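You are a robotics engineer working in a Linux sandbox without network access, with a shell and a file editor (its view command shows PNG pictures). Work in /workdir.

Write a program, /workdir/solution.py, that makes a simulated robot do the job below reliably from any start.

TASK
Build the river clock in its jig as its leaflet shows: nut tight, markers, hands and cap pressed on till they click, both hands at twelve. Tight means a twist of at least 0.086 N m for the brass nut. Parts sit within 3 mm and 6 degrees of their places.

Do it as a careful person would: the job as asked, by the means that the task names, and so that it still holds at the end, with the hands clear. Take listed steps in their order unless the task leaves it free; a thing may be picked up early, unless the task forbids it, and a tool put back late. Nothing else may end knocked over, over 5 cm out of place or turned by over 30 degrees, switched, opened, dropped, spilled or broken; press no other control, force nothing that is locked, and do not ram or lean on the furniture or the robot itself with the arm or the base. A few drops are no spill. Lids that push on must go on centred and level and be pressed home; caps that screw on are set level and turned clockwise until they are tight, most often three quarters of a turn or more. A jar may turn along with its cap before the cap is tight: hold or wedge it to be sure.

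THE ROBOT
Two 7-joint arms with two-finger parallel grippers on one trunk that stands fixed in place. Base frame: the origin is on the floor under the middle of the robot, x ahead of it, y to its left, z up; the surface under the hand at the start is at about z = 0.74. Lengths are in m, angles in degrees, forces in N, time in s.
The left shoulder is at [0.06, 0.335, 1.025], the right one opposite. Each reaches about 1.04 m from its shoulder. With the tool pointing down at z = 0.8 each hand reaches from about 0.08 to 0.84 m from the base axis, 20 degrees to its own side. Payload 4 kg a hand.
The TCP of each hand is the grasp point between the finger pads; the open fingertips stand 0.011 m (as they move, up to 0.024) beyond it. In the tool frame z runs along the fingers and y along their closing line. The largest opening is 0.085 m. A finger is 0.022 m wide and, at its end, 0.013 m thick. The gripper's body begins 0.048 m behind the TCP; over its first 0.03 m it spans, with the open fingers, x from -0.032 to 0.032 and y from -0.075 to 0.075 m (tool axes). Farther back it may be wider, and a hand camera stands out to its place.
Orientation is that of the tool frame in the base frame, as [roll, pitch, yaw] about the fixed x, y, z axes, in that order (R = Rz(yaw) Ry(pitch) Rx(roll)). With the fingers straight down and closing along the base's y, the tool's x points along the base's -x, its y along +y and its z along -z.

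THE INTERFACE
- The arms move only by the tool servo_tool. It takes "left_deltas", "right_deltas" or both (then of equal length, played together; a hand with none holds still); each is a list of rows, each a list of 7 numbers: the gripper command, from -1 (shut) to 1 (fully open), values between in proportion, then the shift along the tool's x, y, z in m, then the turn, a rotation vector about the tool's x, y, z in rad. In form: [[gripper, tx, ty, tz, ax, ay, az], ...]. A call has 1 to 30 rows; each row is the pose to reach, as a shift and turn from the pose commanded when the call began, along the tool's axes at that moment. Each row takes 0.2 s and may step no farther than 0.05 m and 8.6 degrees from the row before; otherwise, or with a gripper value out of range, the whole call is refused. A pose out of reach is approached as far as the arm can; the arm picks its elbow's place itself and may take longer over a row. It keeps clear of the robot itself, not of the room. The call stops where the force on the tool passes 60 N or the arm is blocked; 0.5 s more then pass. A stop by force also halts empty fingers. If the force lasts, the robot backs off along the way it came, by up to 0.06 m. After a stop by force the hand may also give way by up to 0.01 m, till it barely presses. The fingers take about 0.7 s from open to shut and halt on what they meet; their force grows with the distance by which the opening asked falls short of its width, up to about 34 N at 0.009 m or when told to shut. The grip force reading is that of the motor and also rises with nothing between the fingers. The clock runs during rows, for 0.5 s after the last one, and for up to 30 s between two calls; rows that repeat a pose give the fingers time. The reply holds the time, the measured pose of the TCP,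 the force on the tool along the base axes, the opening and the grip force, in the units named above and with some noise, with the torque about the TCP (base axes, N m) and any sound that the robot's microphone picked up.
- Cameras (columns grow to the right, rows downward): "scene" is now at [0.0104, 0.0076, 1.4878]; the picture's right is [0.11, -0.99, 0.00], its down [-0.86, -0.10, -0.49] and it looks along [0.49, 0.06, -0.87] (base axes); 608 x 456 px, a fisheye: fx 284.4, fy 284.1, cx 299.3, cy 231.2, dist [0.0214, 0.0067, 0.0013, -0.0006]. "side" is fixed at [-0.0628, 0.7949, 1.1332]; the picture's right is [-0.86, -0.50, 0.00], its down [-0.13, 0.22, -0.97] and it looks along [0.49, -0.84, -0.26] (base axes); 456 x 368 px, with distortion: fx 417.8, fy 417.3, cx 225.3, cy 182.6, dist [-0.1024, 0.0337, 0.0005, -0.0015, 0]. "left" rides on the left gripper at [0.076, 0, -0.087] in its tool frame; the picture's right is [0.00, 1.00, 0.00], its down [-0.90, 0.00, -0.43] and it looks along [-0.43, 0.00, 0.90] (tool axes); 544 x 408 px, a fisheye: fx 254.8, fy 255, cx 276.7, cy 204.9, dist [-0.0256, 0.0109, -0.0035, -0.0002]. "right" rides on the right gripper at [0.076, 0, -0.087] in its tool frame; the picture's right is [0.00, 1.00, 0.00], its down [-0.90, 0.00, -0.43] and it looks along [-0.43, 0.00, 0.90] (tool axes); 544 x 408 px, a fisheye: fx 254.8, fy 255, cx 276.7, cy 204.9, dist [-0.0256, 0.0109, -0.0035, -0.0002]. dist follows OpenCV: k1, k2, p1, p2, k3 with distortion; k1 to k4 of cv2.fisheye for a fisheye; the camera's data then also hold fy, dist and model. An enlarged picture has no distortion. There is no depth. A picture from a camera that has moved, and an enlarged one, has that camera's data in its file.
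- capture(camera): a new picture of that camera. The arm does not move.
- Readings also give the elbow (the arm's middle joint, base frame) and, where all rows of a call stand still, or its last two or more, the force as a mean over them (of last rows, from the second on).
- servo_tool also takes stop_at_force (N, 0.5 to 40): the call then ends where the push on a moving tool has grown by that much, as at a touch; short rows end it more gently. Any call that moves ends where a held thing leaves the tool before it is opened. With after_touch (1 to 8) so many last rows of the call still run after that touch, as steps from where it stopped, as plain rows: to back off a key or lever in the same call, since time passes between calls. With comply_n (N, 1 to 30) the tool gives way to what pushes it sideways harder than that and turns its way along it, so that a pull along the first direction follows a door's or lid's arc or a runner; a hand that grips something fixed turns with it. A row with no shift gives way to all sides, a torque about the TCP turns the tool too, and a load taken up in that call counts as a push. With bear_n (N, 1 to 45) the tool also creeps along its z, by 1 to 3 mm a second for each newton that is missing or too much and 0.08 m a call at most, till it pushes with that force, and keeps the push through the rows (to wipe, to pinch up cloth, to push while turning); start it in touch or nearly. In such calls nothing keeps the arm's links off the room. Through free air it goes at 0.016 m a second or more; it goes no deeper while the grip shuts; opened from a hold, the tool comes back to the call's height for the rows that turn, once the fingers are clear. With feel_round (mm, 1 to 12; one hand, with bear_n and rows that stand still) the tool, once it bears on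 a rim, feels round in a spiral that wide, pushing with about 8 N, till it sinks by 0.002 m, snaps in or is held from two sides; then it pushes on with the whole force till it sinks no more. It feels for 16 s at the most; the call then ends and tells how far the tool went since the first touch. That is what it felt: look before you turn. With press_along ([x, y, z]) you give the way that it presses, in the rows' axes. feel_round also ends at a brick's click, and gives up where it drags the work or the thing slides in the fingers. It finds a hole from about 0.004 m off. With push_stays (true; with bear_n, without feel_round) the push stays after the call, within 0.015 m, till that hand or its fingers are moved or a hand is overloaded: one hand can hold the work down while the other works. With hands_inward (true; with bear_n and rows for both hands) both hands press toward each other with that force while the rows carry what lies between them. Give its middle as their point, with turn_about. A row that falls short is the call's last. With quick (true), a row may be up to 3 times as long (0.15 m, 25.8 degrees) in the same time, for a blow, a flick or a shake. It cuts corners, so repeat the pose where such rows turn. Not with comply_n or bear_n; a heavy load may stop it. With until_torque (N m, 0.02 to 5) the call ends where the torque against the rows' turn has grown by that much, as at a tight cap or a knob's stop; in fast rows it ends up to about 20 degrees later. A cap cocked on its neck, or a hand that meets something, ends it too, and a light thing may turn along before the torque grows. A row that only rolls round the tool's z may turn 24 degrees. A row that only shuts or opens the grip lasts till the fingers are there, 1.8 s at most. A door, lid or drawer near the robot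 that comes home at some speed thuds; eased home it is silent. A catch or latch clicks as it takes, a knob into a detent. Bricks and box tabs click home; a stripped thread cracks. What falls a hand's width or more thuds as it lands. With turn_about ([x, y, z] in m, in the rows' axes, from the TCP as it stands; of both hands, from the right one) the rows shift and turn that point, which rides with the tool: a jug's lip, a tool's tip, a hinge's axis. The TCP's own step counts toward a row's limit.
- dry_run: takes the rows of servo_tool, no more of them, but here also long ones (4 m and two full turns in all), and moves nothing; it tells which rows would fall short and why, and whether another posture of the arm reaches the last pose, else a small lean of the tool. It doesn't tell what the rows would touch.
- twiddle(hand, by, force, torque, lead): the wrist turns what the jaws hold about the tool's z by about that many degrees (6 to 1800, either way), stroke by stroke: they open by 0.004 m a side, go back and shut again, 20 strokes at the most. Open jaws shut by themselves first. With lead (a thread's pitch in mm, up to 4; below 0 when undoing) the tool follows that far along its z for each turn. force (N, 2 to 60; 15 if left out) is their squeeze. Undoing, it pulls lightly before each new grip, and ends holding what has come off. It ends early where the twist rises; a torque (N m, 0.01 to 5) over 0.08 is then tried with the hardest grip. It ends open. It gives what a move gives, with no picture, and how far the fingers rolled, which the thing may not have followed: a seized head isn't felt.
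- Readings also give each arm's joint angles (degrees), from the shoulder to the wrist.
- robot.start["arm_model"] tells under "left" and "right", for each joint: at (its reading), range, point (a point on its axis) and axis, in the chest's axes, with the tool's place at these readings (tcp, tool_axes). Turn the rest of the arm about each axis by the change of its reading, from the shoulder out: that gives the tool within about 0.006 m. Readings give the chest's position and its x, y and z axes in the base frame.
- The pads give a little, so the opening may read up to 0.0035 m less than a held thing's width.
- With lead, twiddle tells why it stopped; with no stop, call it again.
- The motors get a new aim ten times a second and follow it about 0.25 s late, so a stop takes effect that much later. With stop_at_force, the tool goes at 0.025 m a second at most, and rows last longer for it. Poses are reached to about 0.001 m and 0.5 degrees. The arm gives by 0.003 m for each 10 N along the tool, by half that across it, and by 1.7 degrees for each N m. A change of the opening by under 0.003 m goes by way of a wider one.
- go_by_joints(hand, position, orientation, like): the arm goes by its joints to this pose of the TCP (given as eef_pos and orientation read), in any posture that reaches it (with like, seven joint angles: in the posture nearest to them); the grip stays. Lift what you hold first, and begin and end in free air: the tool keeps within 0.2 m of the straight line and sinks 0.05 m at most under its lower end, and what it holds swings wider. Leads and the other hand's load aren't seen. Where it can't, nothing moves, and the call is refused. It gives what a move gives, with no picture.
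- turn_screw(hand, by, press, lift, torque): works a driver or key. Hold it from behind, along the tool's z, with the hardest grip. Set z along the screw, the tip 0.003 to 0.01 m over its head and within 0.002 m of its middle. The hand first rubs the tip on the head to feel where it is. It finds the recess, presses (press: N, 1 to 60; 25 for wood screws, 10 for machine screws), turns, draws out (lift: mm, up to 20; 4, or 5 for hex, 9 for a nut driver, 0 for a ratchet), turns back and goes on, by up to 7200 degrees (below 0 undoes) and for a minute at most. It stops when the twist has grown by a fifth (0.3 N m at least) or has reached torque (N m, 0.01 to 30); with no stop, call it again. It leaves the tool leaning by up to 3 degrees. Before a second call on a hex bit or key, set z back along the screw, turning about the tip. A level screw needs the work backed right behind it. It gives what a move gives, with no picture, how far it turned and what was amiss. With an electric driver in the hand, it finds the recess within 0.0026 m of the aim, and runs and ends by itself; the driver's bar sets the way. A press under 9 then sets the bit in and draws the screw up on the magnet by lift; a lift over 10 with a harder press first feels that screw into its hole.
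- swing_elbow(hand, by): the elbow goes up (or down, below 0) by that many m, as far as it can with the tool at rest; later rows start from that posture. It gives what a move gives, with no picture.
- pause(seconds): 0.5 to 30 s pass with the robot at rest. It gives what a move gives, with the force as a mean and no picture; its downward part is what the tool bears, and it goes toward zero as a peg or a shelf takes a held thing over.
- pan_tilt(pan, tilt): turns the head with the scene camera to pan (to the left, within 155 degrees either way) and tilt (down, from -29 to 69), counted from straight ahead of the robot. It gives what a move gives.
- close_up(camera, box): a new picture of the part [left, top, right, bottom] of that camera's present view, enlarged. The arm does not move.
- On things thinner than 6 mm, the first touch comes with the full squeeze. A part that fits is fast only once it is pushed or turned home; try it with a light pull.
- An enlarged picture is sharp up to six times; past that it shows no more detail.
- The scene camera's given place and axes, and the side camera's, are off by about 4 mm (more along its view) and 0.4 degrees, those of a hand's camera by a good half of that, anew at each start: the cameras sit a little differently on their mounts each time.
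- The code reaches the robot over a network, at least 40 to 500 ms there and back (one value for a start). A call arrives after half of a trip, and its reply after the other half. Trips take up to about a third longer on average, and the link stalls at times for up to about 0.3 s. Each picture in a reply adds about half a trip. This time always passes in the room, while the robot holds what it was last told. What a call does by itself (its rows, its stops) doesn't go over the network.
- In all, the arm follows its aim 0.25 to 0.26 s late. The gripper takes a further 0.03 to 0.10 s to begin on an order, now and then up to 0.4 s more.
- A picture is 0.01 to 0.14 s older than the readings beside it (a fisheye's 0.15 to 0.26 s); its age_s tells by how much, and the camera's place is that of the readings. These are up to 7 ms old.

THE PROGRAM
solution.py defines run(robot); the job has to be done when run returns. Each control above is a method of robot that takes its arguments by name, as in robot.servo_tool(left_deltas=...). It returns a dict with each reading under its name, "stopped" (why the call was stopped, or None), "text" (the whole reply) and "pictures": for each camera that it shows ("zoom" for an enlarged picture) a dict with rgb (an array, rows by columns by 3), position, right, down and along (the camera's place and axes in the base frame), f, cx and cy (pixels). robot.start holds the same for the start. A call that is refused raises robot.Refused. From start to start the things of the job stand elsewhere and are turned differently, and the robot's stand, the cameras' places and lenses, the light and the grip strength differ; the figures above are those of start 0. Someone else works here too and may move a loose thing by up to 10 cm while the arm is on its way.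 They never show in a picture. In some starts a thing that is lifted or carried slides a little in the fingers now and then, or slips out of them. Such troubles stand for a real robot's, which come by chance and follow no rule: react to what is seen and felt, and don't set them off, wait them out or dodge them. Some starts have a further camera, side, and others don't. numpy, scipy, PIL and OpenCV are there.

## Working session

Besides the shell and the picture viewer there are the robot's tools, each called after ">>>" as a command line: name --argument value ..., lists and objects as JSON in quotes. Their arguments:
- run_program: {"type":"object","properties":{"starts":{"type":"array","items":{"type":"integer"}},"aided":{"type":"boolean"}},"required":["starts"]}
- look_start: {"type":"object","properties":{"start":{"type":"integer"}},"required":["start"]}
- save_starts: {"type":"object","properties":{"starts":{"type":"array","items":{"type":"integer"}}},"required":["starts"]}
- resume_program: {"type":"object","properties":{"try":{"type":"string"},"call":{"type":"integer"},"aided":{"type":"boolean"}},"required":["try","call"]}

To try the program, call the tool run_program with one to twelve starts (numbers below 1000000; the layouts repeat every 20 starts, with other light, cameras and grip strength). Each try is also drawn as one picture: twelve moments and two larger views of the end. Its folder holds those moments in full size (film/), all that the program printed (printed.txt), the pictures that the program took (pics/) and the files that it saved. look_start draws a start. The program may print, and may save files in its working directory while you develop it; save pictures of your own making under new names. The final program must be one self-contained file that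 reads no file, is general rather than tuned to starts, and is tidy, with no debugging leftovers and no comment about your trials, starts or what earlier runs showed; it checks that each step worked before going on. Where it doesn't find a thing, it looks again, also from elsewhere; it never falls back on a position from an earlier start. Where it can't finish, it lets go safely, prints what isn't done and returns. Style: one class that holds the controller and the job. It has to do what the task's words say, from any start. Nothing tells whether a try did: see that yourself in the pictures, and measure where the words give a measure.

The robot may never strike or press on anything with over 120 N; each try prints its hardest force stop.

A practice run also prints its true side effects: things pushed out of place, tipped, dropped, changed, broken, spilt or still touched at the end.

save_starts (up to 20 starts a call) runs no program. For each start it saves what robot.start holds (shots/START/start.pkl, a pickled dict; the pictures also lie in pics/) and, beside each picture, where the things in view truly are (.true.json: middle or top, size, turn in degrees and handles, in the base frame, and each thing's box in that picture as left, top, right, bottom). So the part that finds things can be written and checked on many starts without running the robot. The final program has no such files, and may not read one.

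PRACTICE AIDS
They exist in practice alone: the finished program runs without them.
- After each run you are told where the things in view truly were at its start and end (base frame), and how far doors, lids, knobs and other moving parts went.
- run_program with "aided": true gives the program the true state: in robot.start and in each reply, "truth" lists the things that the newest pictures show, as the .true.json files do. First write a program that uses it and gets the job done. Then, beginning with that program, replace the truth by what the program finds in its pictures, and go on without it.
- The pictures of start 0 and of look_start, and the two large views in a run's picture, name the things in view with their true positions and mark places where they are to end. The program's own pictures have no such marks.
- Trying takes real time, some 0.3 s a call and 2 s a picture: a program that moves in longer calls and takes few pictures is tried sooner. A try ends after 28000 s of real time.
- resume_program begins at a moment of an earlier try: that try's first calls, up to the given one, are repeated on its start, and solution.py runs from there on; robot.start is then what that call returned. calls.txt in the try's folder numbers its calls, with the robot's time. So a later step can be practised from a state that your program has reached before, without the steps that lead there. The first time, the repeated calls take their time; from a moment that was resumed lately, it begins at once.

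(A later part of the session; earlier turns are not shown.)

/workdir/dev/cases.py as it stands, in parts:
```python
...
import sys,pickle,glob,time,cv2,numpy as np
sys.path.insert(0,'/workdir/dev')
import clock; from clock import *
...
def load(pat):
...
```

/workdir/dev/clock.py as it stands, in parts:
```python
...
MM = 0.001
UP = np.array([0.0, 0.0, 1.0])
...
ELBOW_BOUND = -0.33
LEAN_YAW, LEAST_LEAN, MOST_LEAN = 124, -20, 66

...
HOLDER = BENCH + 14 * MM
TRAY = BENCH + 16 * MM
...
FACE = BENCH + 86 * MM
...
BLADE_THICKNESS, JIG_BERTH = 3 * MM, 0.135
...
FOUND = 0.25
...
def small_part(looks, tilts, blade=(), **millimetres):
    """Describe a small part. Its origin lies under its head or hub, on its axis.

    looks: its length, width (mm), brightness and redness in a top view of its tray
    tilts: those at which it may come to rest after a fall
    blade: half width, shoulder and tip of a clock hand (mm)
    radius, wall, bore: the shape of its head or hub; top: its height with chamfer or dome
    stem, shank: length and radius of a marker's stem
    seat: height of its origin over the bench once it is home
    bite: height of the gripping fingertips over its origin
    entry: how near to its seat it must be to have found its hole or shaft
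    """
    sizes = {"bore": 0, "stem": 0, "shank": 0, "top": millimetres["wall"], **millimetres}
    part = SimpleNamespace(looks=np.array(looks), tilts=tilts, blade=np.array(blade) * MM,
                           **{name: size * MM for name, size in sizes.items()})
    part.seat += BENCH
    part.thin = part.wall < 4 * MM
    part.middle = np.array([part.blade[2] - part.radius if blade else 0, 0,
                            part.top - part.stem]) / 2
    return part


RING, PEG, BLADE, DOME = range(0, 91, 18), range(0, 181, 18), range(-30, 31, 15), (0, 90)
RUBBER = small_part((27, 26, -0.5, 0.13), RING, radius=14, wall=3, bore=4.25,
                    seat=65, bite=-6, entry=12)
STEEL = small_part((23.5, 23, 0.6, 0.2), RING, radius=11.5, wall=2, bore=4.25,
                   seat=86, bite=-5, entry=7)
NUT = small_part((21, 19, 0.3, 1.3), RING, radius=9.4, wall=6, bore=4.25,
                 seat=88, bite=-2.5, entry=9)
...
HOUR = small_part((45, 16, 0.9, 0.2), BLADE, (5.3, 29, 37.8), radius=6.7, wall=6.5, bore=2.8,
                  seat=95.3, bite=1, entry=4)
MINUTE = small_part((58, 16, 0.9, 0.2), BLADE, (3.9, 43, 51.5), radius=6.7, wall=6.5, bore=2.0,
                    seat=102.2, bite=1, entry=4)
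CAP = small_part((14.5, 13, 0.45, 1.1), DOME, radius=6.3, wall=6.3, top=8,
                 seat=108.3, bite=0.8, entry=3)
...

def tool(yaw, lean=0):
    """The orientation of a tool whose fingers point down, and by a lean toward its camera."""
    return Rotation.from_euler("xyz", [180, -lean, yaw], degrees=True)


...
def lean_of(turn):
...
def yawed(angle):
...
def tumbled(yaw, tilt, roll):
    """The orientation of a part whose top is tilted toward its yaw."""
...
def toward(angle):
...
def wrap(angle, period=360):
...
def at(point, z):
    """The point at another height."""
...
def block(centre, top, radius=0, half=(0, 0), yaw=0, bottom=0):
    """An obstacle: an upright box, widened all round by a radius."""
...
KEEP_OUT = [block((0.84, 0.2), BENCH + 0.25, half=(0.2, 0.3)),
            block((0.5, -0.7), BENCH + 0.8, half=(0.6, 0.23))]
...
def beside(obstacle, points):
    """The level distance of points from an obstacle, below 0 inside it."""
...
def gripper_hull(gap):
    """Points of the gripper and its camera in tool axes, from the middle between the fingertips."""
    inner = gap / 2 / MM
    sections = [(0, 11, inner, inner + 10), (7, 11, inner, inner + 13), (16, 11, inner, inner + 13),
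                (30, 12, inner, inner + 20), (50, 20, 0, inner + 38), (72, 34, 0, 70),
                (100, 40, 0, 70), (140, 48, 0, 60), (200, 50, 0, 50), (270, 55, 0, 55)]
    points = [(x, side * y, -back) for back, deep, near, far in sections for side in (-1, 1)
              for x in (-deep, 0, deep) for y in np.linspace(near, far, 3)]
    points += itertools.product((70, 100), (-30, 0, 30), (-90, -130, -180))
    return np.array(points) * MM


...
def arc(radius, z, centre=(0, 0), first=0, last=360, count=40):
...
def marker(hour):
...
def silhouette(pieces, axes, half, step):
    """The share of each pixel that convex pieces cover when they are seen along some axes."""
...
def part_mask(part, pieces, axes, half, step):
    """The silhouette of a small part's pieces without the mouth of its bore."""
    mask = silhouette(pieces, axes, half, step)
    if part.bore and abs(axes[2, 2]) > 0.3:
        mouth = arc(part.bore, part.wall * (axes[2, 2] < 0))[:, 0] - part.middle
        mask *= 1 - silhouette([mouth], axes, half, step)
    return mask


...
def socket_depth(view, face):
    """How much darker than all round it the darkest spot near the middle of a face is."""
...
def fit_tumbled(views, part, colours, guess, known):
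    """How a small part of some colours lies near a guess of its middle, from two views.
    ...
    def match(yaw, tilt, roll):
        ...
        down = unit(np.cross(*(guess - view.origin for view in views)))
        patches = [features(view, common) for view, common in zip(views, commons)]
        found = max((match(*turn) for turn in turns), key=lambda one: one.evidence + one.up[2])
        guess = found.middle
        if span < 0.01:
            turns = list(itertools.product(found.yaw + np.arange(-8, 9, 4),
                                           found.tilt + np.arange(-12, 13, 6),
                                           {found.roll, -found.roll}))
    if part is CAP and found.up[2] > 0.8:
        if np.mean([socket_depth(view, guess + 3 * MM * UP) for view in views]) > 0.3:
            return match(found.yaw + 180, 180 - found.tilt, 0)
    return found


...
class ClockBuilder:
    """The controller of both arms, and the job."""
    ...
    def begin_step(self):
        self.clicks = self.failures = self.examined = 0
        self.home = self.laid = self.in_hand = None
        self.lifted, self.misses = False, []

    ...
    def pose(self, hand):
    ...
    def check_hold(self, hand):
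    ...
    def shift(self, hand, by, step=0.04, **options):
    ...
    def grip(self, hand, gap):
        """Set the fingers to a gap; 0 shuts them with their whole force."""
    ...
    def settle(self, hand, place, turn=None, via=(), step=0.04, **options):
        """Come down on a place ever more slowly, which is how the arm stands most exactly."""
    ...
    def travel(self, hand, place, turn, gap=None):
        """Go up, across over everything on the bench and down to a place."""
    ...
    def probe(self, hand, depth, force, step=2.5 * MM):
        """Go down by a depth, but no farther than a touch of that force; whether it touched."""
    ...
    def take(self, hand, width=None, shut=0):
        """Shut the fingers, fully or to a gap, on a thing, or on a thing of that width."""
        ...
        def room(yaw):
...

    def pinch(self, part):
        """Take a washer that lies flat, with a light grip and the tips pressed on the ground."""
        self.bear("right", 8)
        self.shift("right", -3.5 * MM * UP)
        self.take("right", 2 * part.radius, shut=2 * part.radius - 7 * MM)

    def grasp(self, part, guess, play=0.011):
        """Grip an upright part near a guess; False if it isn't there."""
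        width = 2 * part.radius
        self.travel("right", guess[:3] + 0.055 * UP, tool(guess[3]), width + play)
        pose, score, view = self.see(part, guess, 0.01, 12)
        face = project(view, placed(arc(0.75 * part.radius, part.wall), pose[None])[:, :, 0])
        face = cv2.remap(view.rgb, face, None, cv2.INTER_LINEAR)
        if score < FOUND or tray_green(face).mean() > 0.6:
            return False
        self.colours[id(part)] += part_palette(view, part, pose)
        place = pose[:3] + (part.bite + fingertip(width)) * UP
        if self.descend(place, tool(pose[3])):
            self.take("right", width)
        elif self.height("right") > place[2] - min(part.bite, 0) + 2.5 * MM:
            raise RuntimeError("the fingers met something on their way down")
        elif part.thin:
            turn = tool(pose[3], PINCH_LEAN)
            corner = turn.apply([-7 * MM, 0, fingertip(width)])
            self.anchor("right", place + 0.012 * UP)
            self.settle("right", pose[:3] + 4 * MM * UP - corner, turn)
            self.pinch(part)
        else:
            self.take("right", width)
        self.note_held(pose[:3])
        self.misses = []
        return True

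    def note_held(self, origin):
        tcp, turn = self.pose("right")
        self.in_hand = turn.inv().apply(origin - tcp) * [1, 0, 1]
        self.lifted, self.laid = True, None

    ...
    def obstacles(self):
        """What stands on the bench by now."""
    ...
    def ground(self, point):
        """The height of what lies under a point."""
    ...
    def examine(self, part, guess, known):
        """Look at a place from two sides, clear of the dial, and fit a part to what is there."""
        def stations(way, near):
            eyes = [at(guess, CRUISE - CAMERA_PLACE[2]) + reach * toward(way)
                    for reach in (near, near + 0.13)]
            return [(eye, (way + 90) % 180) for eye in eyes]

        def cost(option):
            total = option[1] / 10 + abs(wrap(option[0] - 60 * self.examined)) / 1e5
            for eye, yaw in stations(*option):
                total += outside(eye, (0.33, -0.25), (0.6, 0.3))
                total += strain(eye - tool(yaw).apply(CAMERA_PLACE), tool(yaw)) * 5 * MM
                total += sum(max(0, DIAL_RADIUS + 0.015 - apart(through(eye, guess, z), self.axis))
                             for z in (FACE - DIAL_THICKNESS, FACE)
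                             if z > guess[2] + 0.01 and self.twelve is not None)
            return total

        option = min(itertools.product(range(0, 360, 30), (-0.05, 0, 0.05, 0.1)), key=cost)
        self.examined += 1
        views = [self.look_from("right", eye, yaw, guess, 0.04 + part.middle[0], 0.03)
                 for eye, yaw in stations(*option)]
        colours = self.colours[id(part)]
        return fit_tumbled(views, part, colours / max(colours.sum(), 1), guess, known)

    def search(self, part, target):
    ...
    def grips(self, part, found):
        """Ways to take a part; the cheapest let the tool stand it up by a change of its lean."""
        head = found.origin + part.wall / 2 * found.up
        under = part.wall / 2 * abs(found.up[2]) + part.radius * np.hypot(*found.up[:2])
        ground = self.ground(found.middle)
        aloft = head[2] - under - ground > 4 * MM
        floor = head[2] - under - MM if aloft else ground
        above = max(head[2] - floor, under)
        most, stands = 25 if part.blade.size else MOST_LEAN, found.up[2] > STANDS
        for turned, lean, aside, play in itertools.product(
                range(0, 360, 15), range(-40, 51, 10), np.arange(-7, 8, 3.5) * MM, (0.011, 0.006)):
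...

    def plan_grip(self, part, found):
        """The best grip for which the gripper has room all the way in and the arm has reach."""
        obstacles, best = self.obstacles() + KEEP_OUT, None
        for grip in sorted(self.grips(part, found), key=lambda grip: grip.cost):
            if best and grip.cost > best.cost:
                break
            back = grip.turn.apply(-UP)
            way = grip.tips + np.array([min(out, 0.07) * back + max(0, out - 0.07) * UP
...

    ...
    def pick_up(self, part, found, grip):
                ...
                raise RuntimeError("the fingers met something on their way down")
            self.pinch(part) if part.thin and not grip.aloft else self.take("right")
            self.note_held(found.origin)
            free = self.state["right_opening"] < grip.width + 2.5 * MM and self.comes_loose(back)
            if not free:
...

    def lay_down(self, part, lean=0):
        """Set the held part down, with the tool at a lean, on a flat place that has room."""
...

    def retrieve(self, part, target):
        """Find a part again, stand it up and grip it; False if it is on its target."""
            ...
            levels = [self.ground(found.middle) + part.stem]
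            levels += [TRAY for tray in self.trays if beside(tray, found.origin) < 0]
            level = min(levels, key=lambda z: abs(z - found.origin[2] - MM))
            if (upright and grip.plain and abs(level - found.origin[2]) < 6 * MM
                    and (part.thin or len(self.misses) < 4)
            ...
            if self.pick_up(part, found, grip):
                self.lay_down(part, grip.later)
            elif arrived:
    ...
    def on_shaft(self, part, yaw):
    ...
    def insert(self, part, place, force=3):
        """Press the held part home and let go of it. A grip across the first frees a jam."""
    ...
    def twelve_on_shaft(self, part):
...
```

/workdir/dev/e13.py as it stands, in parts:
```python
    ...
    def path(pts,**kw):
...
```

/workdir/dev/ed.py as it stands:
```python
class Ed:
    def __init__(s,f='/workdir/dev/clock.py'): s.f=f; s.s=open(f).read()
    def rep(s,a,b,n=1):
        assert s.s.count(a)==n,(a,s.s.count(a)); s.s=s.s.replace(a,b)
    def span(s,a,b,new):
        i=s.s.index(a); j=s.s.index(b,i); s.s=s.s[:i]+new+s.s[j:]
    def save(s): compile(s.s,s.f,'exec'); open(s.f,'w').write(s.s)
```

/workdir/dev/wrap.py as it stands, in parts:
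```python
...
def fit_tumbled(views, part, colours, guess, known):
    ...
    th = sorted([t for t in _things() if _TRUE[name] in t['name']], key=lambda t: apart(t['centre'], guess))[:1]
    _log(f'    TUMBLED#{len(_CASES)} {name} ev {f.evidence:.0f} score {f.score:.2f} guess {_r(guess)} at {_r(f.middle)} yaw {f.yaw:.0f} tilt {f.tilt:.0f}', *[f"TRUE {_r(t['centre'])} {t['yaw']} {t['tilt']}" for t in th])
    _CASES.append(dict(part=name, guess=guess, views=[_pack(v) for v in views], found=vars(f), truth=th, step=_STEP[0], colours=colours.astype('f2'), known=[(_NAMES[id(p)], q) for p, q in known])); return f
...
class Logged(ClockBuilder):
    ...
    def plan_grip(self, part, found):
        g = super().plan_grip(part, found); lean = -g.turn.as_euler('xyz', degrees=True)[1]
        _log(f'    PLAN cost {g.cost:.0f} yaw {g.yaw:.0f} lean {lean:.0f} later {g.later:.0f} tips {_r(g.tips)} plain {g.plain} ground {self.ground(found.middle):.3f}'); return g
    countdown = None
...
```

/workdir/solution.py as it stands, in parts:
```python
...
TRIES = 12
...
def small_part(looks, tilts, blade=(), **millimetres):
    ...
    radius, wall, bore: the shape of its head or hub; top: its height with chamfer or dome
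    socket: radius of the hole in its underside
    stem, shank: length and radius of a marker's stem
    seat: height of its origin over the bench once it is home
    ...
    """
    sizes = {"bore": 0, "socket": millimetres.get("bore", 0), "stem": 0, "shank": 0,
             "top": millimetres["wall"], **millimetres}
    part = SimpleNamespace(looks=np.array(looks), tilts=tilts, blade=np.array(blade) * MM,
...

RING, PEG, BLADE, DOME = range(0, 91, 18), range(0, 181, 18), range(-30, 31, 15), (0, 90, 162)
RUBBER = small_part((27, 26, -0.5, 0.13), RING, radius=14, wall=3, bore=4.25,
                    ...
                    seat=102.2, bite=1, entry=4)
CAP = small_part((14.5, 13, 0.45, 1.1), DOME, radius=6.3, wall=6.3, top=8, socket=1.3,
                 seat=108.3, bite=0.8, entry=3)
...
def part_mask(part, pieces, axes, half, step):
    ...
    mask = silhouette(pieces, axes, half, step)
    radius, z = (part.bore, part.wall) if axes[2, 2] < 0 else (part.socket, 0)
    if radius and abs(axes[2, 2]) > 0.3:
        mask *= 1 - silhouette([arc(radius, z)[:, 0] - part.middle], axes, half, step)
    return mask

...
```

View /tmp/m.png

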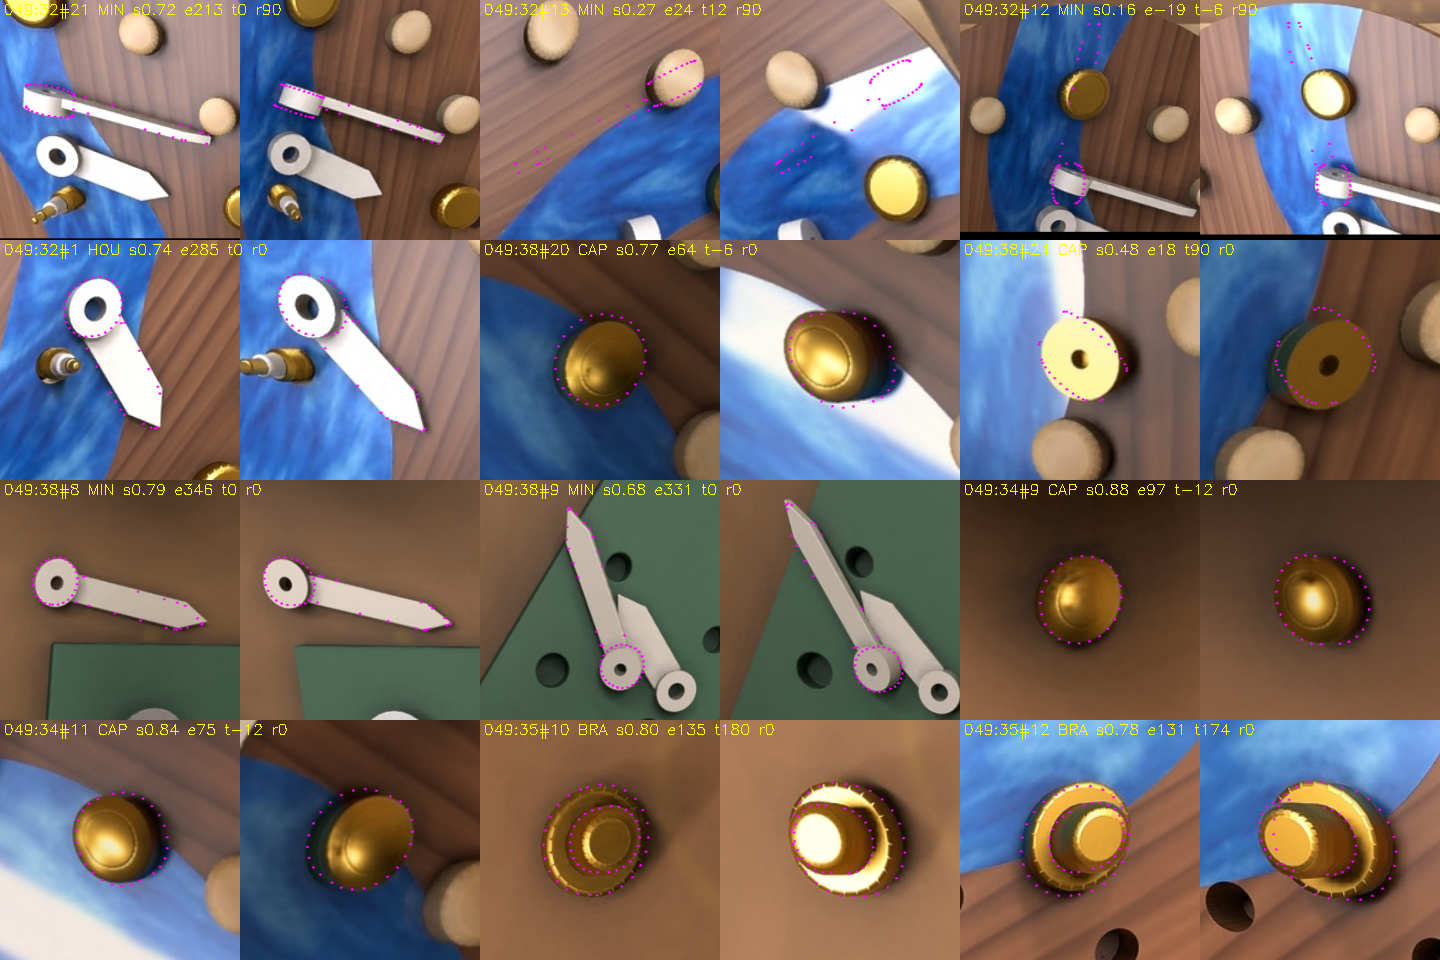

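```bash
cd /workdir; cat > /tmp/e.py <<'E'
import sys; sys.path.insert(0,'/workdir/dev')
from ed import Ed
e=Ed()
e.rep('''    stem, shank: length''','''    socket: radius of the hole in its underside
    stem, shank: length''')
e.rep('''    sizes = {"bore": 0, "stem": 0, "shank": 0, "top": millimetres["wall"], **millimetres}''','''    sizes = {"bore": 0, "socket": millimetres.get("bore", 0), "stem": 0, "shank": 0,
             "top": millimetres["wall"], **millimetres}''')
e.rep("range(-30, 31, 15), (0, 90)","range(-30, 31, 15), (0, 90, 162)")
e.rep("wall=6.3, top=8,","wall=6.3, top=8, socket=1.3,")
e.rep('''    if part.bore and abs(axes[2, 2]) > 0.3:
        mouth = arc(part.bore, part.wall * (axes[2, 2] < 0))[:, 0] - part.middle
        mask *= 1 - silhouette([mouth], axes, half, step)
''','''    radius, z = (part.bore, part.wall) if axes[2, 2] < 0 else (part.socket, 0)
    if radius and abs(axes[2, 2]) > 0.3:
        mask *= 1 - silhouette([arc(radius, z)[:, 0] - part.middle], axes, half, step)
''')
e.rep('''    if part is CAP and found.up[2] > 0.8:
        if np.mean([socket_depth(view, guess + 3 * MM * UP) for view in views]) > 0.3:
            return match(found.yaw + 180, 180 - found.tilt, 0)
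''','''    if part is CAP and abs(found.up[2]) > 0.8:
        hollow = np.mean([socket_depth(view, guess + 3 * MM * UP) for view in views]) > 0.3
        return match(found.yaw, 170 * hollow, 0)
''')
# dense hull
e.rep('''    points = [(x, side * y, -back) for back, deep, near, far in sections for side in (-1, 1)
              for x in (-deep, 0, deep) for y in np.linspace(near, far, 3)]''','''    points = [(x, side * y, -back) for back, deep, near, far in sections for side in (-1, 1)
              for x in np.linspace(-deep, deep, 6 if near else 3) for y in np.linspace(near, far, 4)]''')
# colourless pass
e.rep('''        return fit_tumbled(views, part, colours / max(colours.sum(), 1), guess, known)
''','''        found = fit_tumbled(views, part, colours / max(colours.sum(), 1), guess, known)
        if part.stem and found.score < 2 * FOUND:  # In a shadow only its shape tells a marker.
            shape = fit_tumbled(views, part, 0 * colours, guess, known)
            if abs(shape.up[2]) < 0.7 and shape.score > 2.25 * FOUND:
                return shape
        return found
''')
e.rep('''            levels += [TRAY for tray in self.trays if beside(tray, found.origin) < 0]
''','''            levels += [TRAY for tray in self.trays if beside(tray, found.origin) < 0
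                       and (tray.top == HOLDER) == bool(part.stem)]
''')
# pinch by width
e.rep('''    def pinch(self, part):
        """Take a washer that lies flat, with a light grip and the tips pressed on the ground."""''','''    def pinch(self, width):
        """Take a thin thing that lies flat, with a light grip and the tips pressed on the ground."""''')
e.rep('''self.take("right", 2 * part.radius, shut=2 * part.radius - 7 * MM)''','''self.take("right", width, shut=width - 7 * MM)''')
e.rep('''            self.settle("right", pose[:3] + 4 * MM * UP - corner, turn)
            self.pinch(part)''','''            self.settle("right", pose[:3] + 4 * MM * UP - corner, turn)
            self.pinch(width)''')
e.rep('''            self.pinch(part) if part.thin and not grip.aloft else self.take("right")
''','''            self.pinch(grip.width) if grip.thin and not grip.aloft else self.take("right")
''')
e.span('''        for turned, lean, aside, play in itertools.product(''','''    def plan_grip(''','''        ways = list(itertools.product(range(0, 360, 15), range(-40, 51, 10), np.arange(-7, 8, 3.5)))
        if part.blade.size and stands:
            ways += [(turned, 0, way * out) for turned, way in ((0, -1), (180, 1)) for out in (20, 27)]
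        for (turned, lean, aside), play in itertools.product(ways, (0.011, 0.006)):
            yaw, aside, by_blade = 45 + wrap(found.yaw + turned - 45), aside * MM, abs(aside) > 7
            sin, cos = np.sin(np.radians(lean)), np.cos(np.radians(lean))
            depth = (above - 11 * MM * abs(sin) - aside * sin) / cos
            turn = tool(yaw, lean)
            up = turn.inv().apply(found.up)
            upright = np.degrees(np.arctan2(up[0], -up[2]))
            later = np.clip(upright, LEAST_LEAN, most) if abs(up[1]) < 0.6 else 0
            plain = lean == 0 and abs(aside) < MM
            if part.blade.size:
                askew = abs(np.sin(np.radians(turned))) ** (1 + stands) + (90 < turned < 270) / 8
                plain = plain and turned == 0
            elif stands:
                askew = abs(np.cos(np.radians(turned))) * np.hypot(*found.up[:2]) / 4
            else:
                askew = min(abs(up[1]), 0.5)
            width = max(2 * part.radius, (part.top + part.stem) * abs(up[1]))
            across = up[1] * part.stem / 2
            cost = (150 * askew + min(abs(upright - later), 30 + abs(upright - later) / 3)
                    + abs(lean) / 3 + abs(yaw - 90) / 30 + abs(aside) / MM + 15 * (play < 0.01)
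                    + 30 * (stands and not plain) + 40 * max(0, min(3 * MM, under / 2) - depth) / MM)
            yield SimpleNamespace(
                cost=cost, turn=turn, yaw=yaw, later=later, aloft=aloft, plain=plain, play=play,
                width=2 * part.blade[0] if by_blade else width, thin=part.thin or by_blade,
                roll=-EDGE_ROLL * round(up[1]) * bool(found.roll),
                tips=at(head, floor + above) - turn.apply([aside, across, -depth]))

''')
e.rep("LEAN_YAW, LEAST_LEAN, MOST_LEAN = 124, -20, 66","LEAN_YAW, LEAST_LEAN, MOST_LEAN, EDGE_ROLL = 124, -20, 66, 38")
e.rep('''        obstacles, best = self.obstacles() + KEEP_OUT, None
''','''        obstacles, best = self.obstacles() + KEEP_OUT, None
        if part.blade.size:
            obstacles.append(block(found.middle, found.origin[2] + BLADE_THICKNESS, yaw=found.yaw,
                                   half=(part.middle[0], part.blade[0] - 2.5 * MM)))
''')
e.rep('''            self.note_held(found.origin)
            free =''','''            self.note_held(found.origin, found.middle)
            free =''')
e.rep('''        self.note_held(pose[:3])
''','''        self.note_held(pose[:3], pose[:3] + yawed(pose[3]).apply(part.middle))
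''')
e.rep('''    def note_held(self, origin):
        tcp, turn = self.pose("right")
        self.in_hand = turn.inv().apply(origin - tcp) * [1, 0, 1]
''','''    def note_held(self, origin, middle):
        tcp, turn = self.pose("right")
        self.in_hand, self.middle_in_hand = turn.inv().apply([origin - tcp, middle - tcp]) * [1, 0, 1]
''')
e.rep("self.home = self.laid = self.in_hand = None","self.home = self.laid = self.in_hand = self.middle_in_hand = None")
e.span('''    def lay_down(self''','''    def retrieve(''','''    def lay_down(self, part, lean=0, roll=0):
        """Set the held part down, with the tool at a lean or a roll, on a flat place with room."""
        if part is RUBBER:
            rest = self.jig[:3] + yawed(self.jig[3]).apply([-0.08, JIG_BERTH, 0])
        elif part.blade.size and self.trays:
            rest = at(self.trays[0].centre, self.trays[0].top)
        elif part is CAP:
            rest = at(self.axis, FACE) + 0.036 * toward(self.twelve - 105)
        else:
            rest = at(self.axis, FACE) + 0.043 * toward(self.twelve - 45)
        turn = tool(60 if part is RUBBER else LEAN_YAW, lean, roll)
        place = rest + (part.stem + 0.018) * UP - turn.apply(self.in_hand)
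        self.travel("right", place + 0.01 * UP * bool(roll), turn)
        self.check_hold("right")
        self.probe("right", 0.035, 3, 1.5 * MM)
        self.grip("right", self.state["right_opening"] + 0.01)
        self.shift("right", turn.apply(-0.025 * UP) + 0.02 * UP, 6 * MM)
        self.laid = at(place + turn.apply(self.middle_in_hand), rest[2] + 7 * MM)
        self.misses = []

''')
e.rep("self.lay_down(part, grip.later)","self.lay_down(part, grip.later, grip.roll)")
e.rep('''def tool(yaw, lean=0):''','''def tool(yaw, lean=0, roll=0):''')
e.rep("[180, -lean, yaw]","[180 + roll, -lean, yaw]")
e.save()
E
python3 /tmp/e.py
cat > /tmp/plan.py <<'E'
import sys; sys.path.insert(0,'/workdir/dev')
from cases import *
import time
def builder(run,step):
    old=pickle.load(open(f'/workdir/runs/{run}/dev.pkl','rb')); b=ClockBuilder.__new__(ClockBuilder); vars(b).update(pickle.loads(old['states'][step][1]))
    for k in ('stock','mounted'): setattr(b,k,[(getattr(clock,n),q) for n,q in getattr(b,k)])
    b.misses=[]; return b
def lying(part,middle,yaw,tilt,roll=0):
    t=tumbled(yaw,tilt,roll); middle=np.array(middle)*MM
    return SimpleNamespace(yaw=yaw,tilt=tilt,roll=roll,middle=middle,origin=middle-t.apply(part.middle),up=t.apply(UP))
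def show(b,part,f):
    t=time.time(); g=b.plan_grip(part,f); print(f"hub {np.round(f.origin*1000)} yaw {f.yaw} -> cost {g.cost:.0f} yaw {g.yaw:.0f} lean {lean_of(g.turn):.0f} later {g.later:.0f} roll {g.roll} tips {np.round(g.tips*1000)} plain {g.plain} thin {g.thin} play {g.play} {time.time()-t:.1f}s")
if __name__=='__main__':
    b=builder('049_start32',18)
    for nut in (0,1):
        show(b,HOUR,lying(HOUR,[480.2,79.9,829.9],336,0)); show(b,HOUR,lying(HOUR,[481.8,48.7,828.2],-4,0)); show(b,HOUR,lying(HOUR,[486.2,87.8,827.0],316,0)); show(b,HOUR,lying(HOUR,[500,70,829.0],0,0))
        show(b,MINUTE,lying(MINUTE,[490,100,831.0],340,0,90)); show(b,MINUTE,lying(MINUTE,[499.2,-71.4,742.0],346,0)); show(b,HOUR,lying(HOUR,[444.5,-62.2,742.7],14,-3))
        b.mounted+= [(STEEL,b.on_shaft(STEEL,0)),(NUT,b.on_shaft(NUT,0))]; print()
    b.mounted+=[(HOUR,b.twelve_on_shaft(HOUR)),(MINUTE,b.twelve_on_shaft(MINUTE))]
    r=(at(b.axis,FACE)+0.036*toward(b.twelve-105))/MM
    for y,t,z in ((0,0,4),(0,170,4),(124,170,4),(304,90,6),(124,90,6),(34,90,6)): show(b,CAP,lying(CAP,r+[0,0,z],y,t))
E
python3 /tmp/plan.py
```

```text
hub [466.  86. 827.] yaw 336 -> cost 61 yaw -24 lean -0 later 0 roll 0 tips [491.  75. 826.] plain False thin True play 0.011 2.3s
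hub [466.  50. 825.] yaw -4 -> cost 61 yaw -4 lean -0 later 0 roll 0 tips [486.  48. 826.] plain False thin True play 0.011 2.1s
hub [475.  99. 824.] yaw 316 -> cost 33 yaw -44 lean -0 later 0 roll 0 tips [475.  99. 826.] plain True thin False play 0.006 0.4s
hub [484.  70. 826.] yaw 0 -> cost 3 yaw 0 lean -0 later 0 roll 0 tips [484.  70. 826.] plain True thin False play 0.011 0.4s
hub [470. 111. 831.] yaw 340 -> cost 61 yaw 160 lean 20 later 0 roll 38 tips [468. 108. 830.] plain False thin False play 0.011 0.7s
hub [477. -66. 739.] yaw 346 -> cost 92 yaw -44 lean -20 later -20 roll 0 tips [472. -61. 744.] plain False thin False play 0.011 6.5s
hub [430. -66. 739.] yaw 14 -> cost 84 yaw 44 lean -0 later -3 roll 0 tips [424. -71. 740.] plain False thin False play 0.011 5.6s

hub [466.  86. 827.] yaw 336 -> cost 112 yaw -24 lean -0 later 0 roll 0 tips [491.  75. 826.] plain False thin True play 0.011 11.7s
hub [466.  50. 825.] yaw -4 -> cost 62 yaw -4 lean -0 later 0 roll 0 tips [486.  48. 826.] plain False thin True play 0.011 1.7s
hub [475.  99. 824.] yaw 316 -> cost 62 yaw -59 lean -0 later -0 roll 0 tips [471. 105. 826.] plain False thin False play 0.011 1.8s
hub [484.  70. 826.] yaw 0 -> cost 7 yaw 0 lean -0 later 0 roll 0 tips [484.  70. 826.] plain True thin False play 0.011 0.3s
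hub [470. 111. 831.] yaw 340 -> cost 61 yaw 160 lean 20 later 0 roll 38 tips [468. 108. 830.] plain False thin False play 0.011 0.6s
hub [477. -66. 739.] yaw 346 -> cost 92 yaw -44 lean -20 later -20 roll 0 tips [472. -61. 744.] plain False thin False play 0.011 5.3s
hub [430. -66. 739.] yaw 14 -> cost 84 yaw 44 lean -0 later -3 roll 0 tips [424. -71. 740.] plain False thin False play 0.011 5.5s

hub [453.  36. 826.] yaw 0 -> cost 7 yaw 75 lean -0 later 0 roll 0 tips [453.  36. 826.] plain True thin False play 0.011 1.1s
hub [452.  36. 834.] yaw 0 -> cost 86 yaw 0 lean -20 later 66 roll 0 tips [445.  36. 830.] plain False thin False play 0.011 2.8s
hub [453.  36. 834.] yaw 124 -> cost 87 yaw 94 lean -20 later 66 roll 0 tips [453.  32. 830.] plain False thin False play 0.011 3.2s
hub [450.  39. 832.] yaw 304 -> cost 45 yaw -56 lean -20 later 66 roll 0 tips [450.  41. 830.] plain False thin False play 0.006 1.4s
hub [455.  33. 832.] yaw 124 -> cost 39 yaw 124 lean -20 later 66 roll 0 tips [456.  32. 830.] plain False thin False play 0.006 1.2s
hub [449.  34. 832.] yaw 34 -> cost 39 yaw 34 lean -20 later 66 roll 0 tips [448.  33. 830.] plain False thin False play 0.006 1.2s
```

```bash
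cd /workdir; cat > /tmp/e.py <<'E'
import sys; sys.path.insert(0,'/workdir/dev')
from ed import Ed
e=Ed()
e.rep('''turn = tool(60 if part is RUBBER else LEAN_YAW, lean, roll)''','''turn = tool(60 if part is RUBBER else LEAN_YAW - 180 * (roll < 0), lean, roll)''')
e.save()
E
python3 /tmp/e.py
cat > /tmp/t.py <<'E'
import os
_n = int(os.getcwd().split('start')[-1]) if 'start' in os.getcwd() else 0
if _n < 1000:
    GO_ON = False; TRIES = 9
    DROP = ['^(rubber washer|steel washer|nut)$', '^(hour hand|minute hand|cap)$', '^(movement|rubber washer)$'][_n % 3]
    DROPS.update({'hour hand': 3, 'minute hand': 3, 'cap': 2, 'rubber washer': 2, 'steel washer': 3, 'nut': 3, 'movement': 4})
    _steps = Logged.steps
    def _sel(self):
        s = _steps(self)
        return [s[:9], s[:3] + s[4:9] + s[22:], s[:4]][_n % 3]
    Logged.steps = _sel
    _attempt = Logged.attempt
    def _att(self, name, step):
        def timed():
            if self.state['t'] > 1700 and not name.startswith('clear'): raise RuntimeError('test time is over')
            step()
        return _attempt(self, name, timed)
    Logged.attempt = _att
E
sed -i 's/yaw {f.yaw:.0f} tilt {f.tilt:.0f}/yaw {f.yaw:.0f} tilt {f.tilt:.0f} roll {f.roll}/; s/plain {g.plain} ground/plain {g.plain} thin {g.thin} ground/' dev/wrap.py
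EXTRA=/tmp/t.py python3 dev/mk.py 0 -; tail -25 solution.py | head -8; python3 -c "import solution"
```

```text
    return b
def run(robot):
    b = _B[0] = restore(robot) if RESUME else Logged(robot)
    try: b.build()
    except Exception: print(_tb.format_exc()[-900:])
    print('t', b.state.get('t'), 'calls', _N[0])
    _pk.dump(dict(states=STATES, refs=REFS, lens=b.lens, ov=_OV, seen=b.seen, cases=_CASES, changes=_CHANGES), open('dev.pkl', 'wb'))
import os
```

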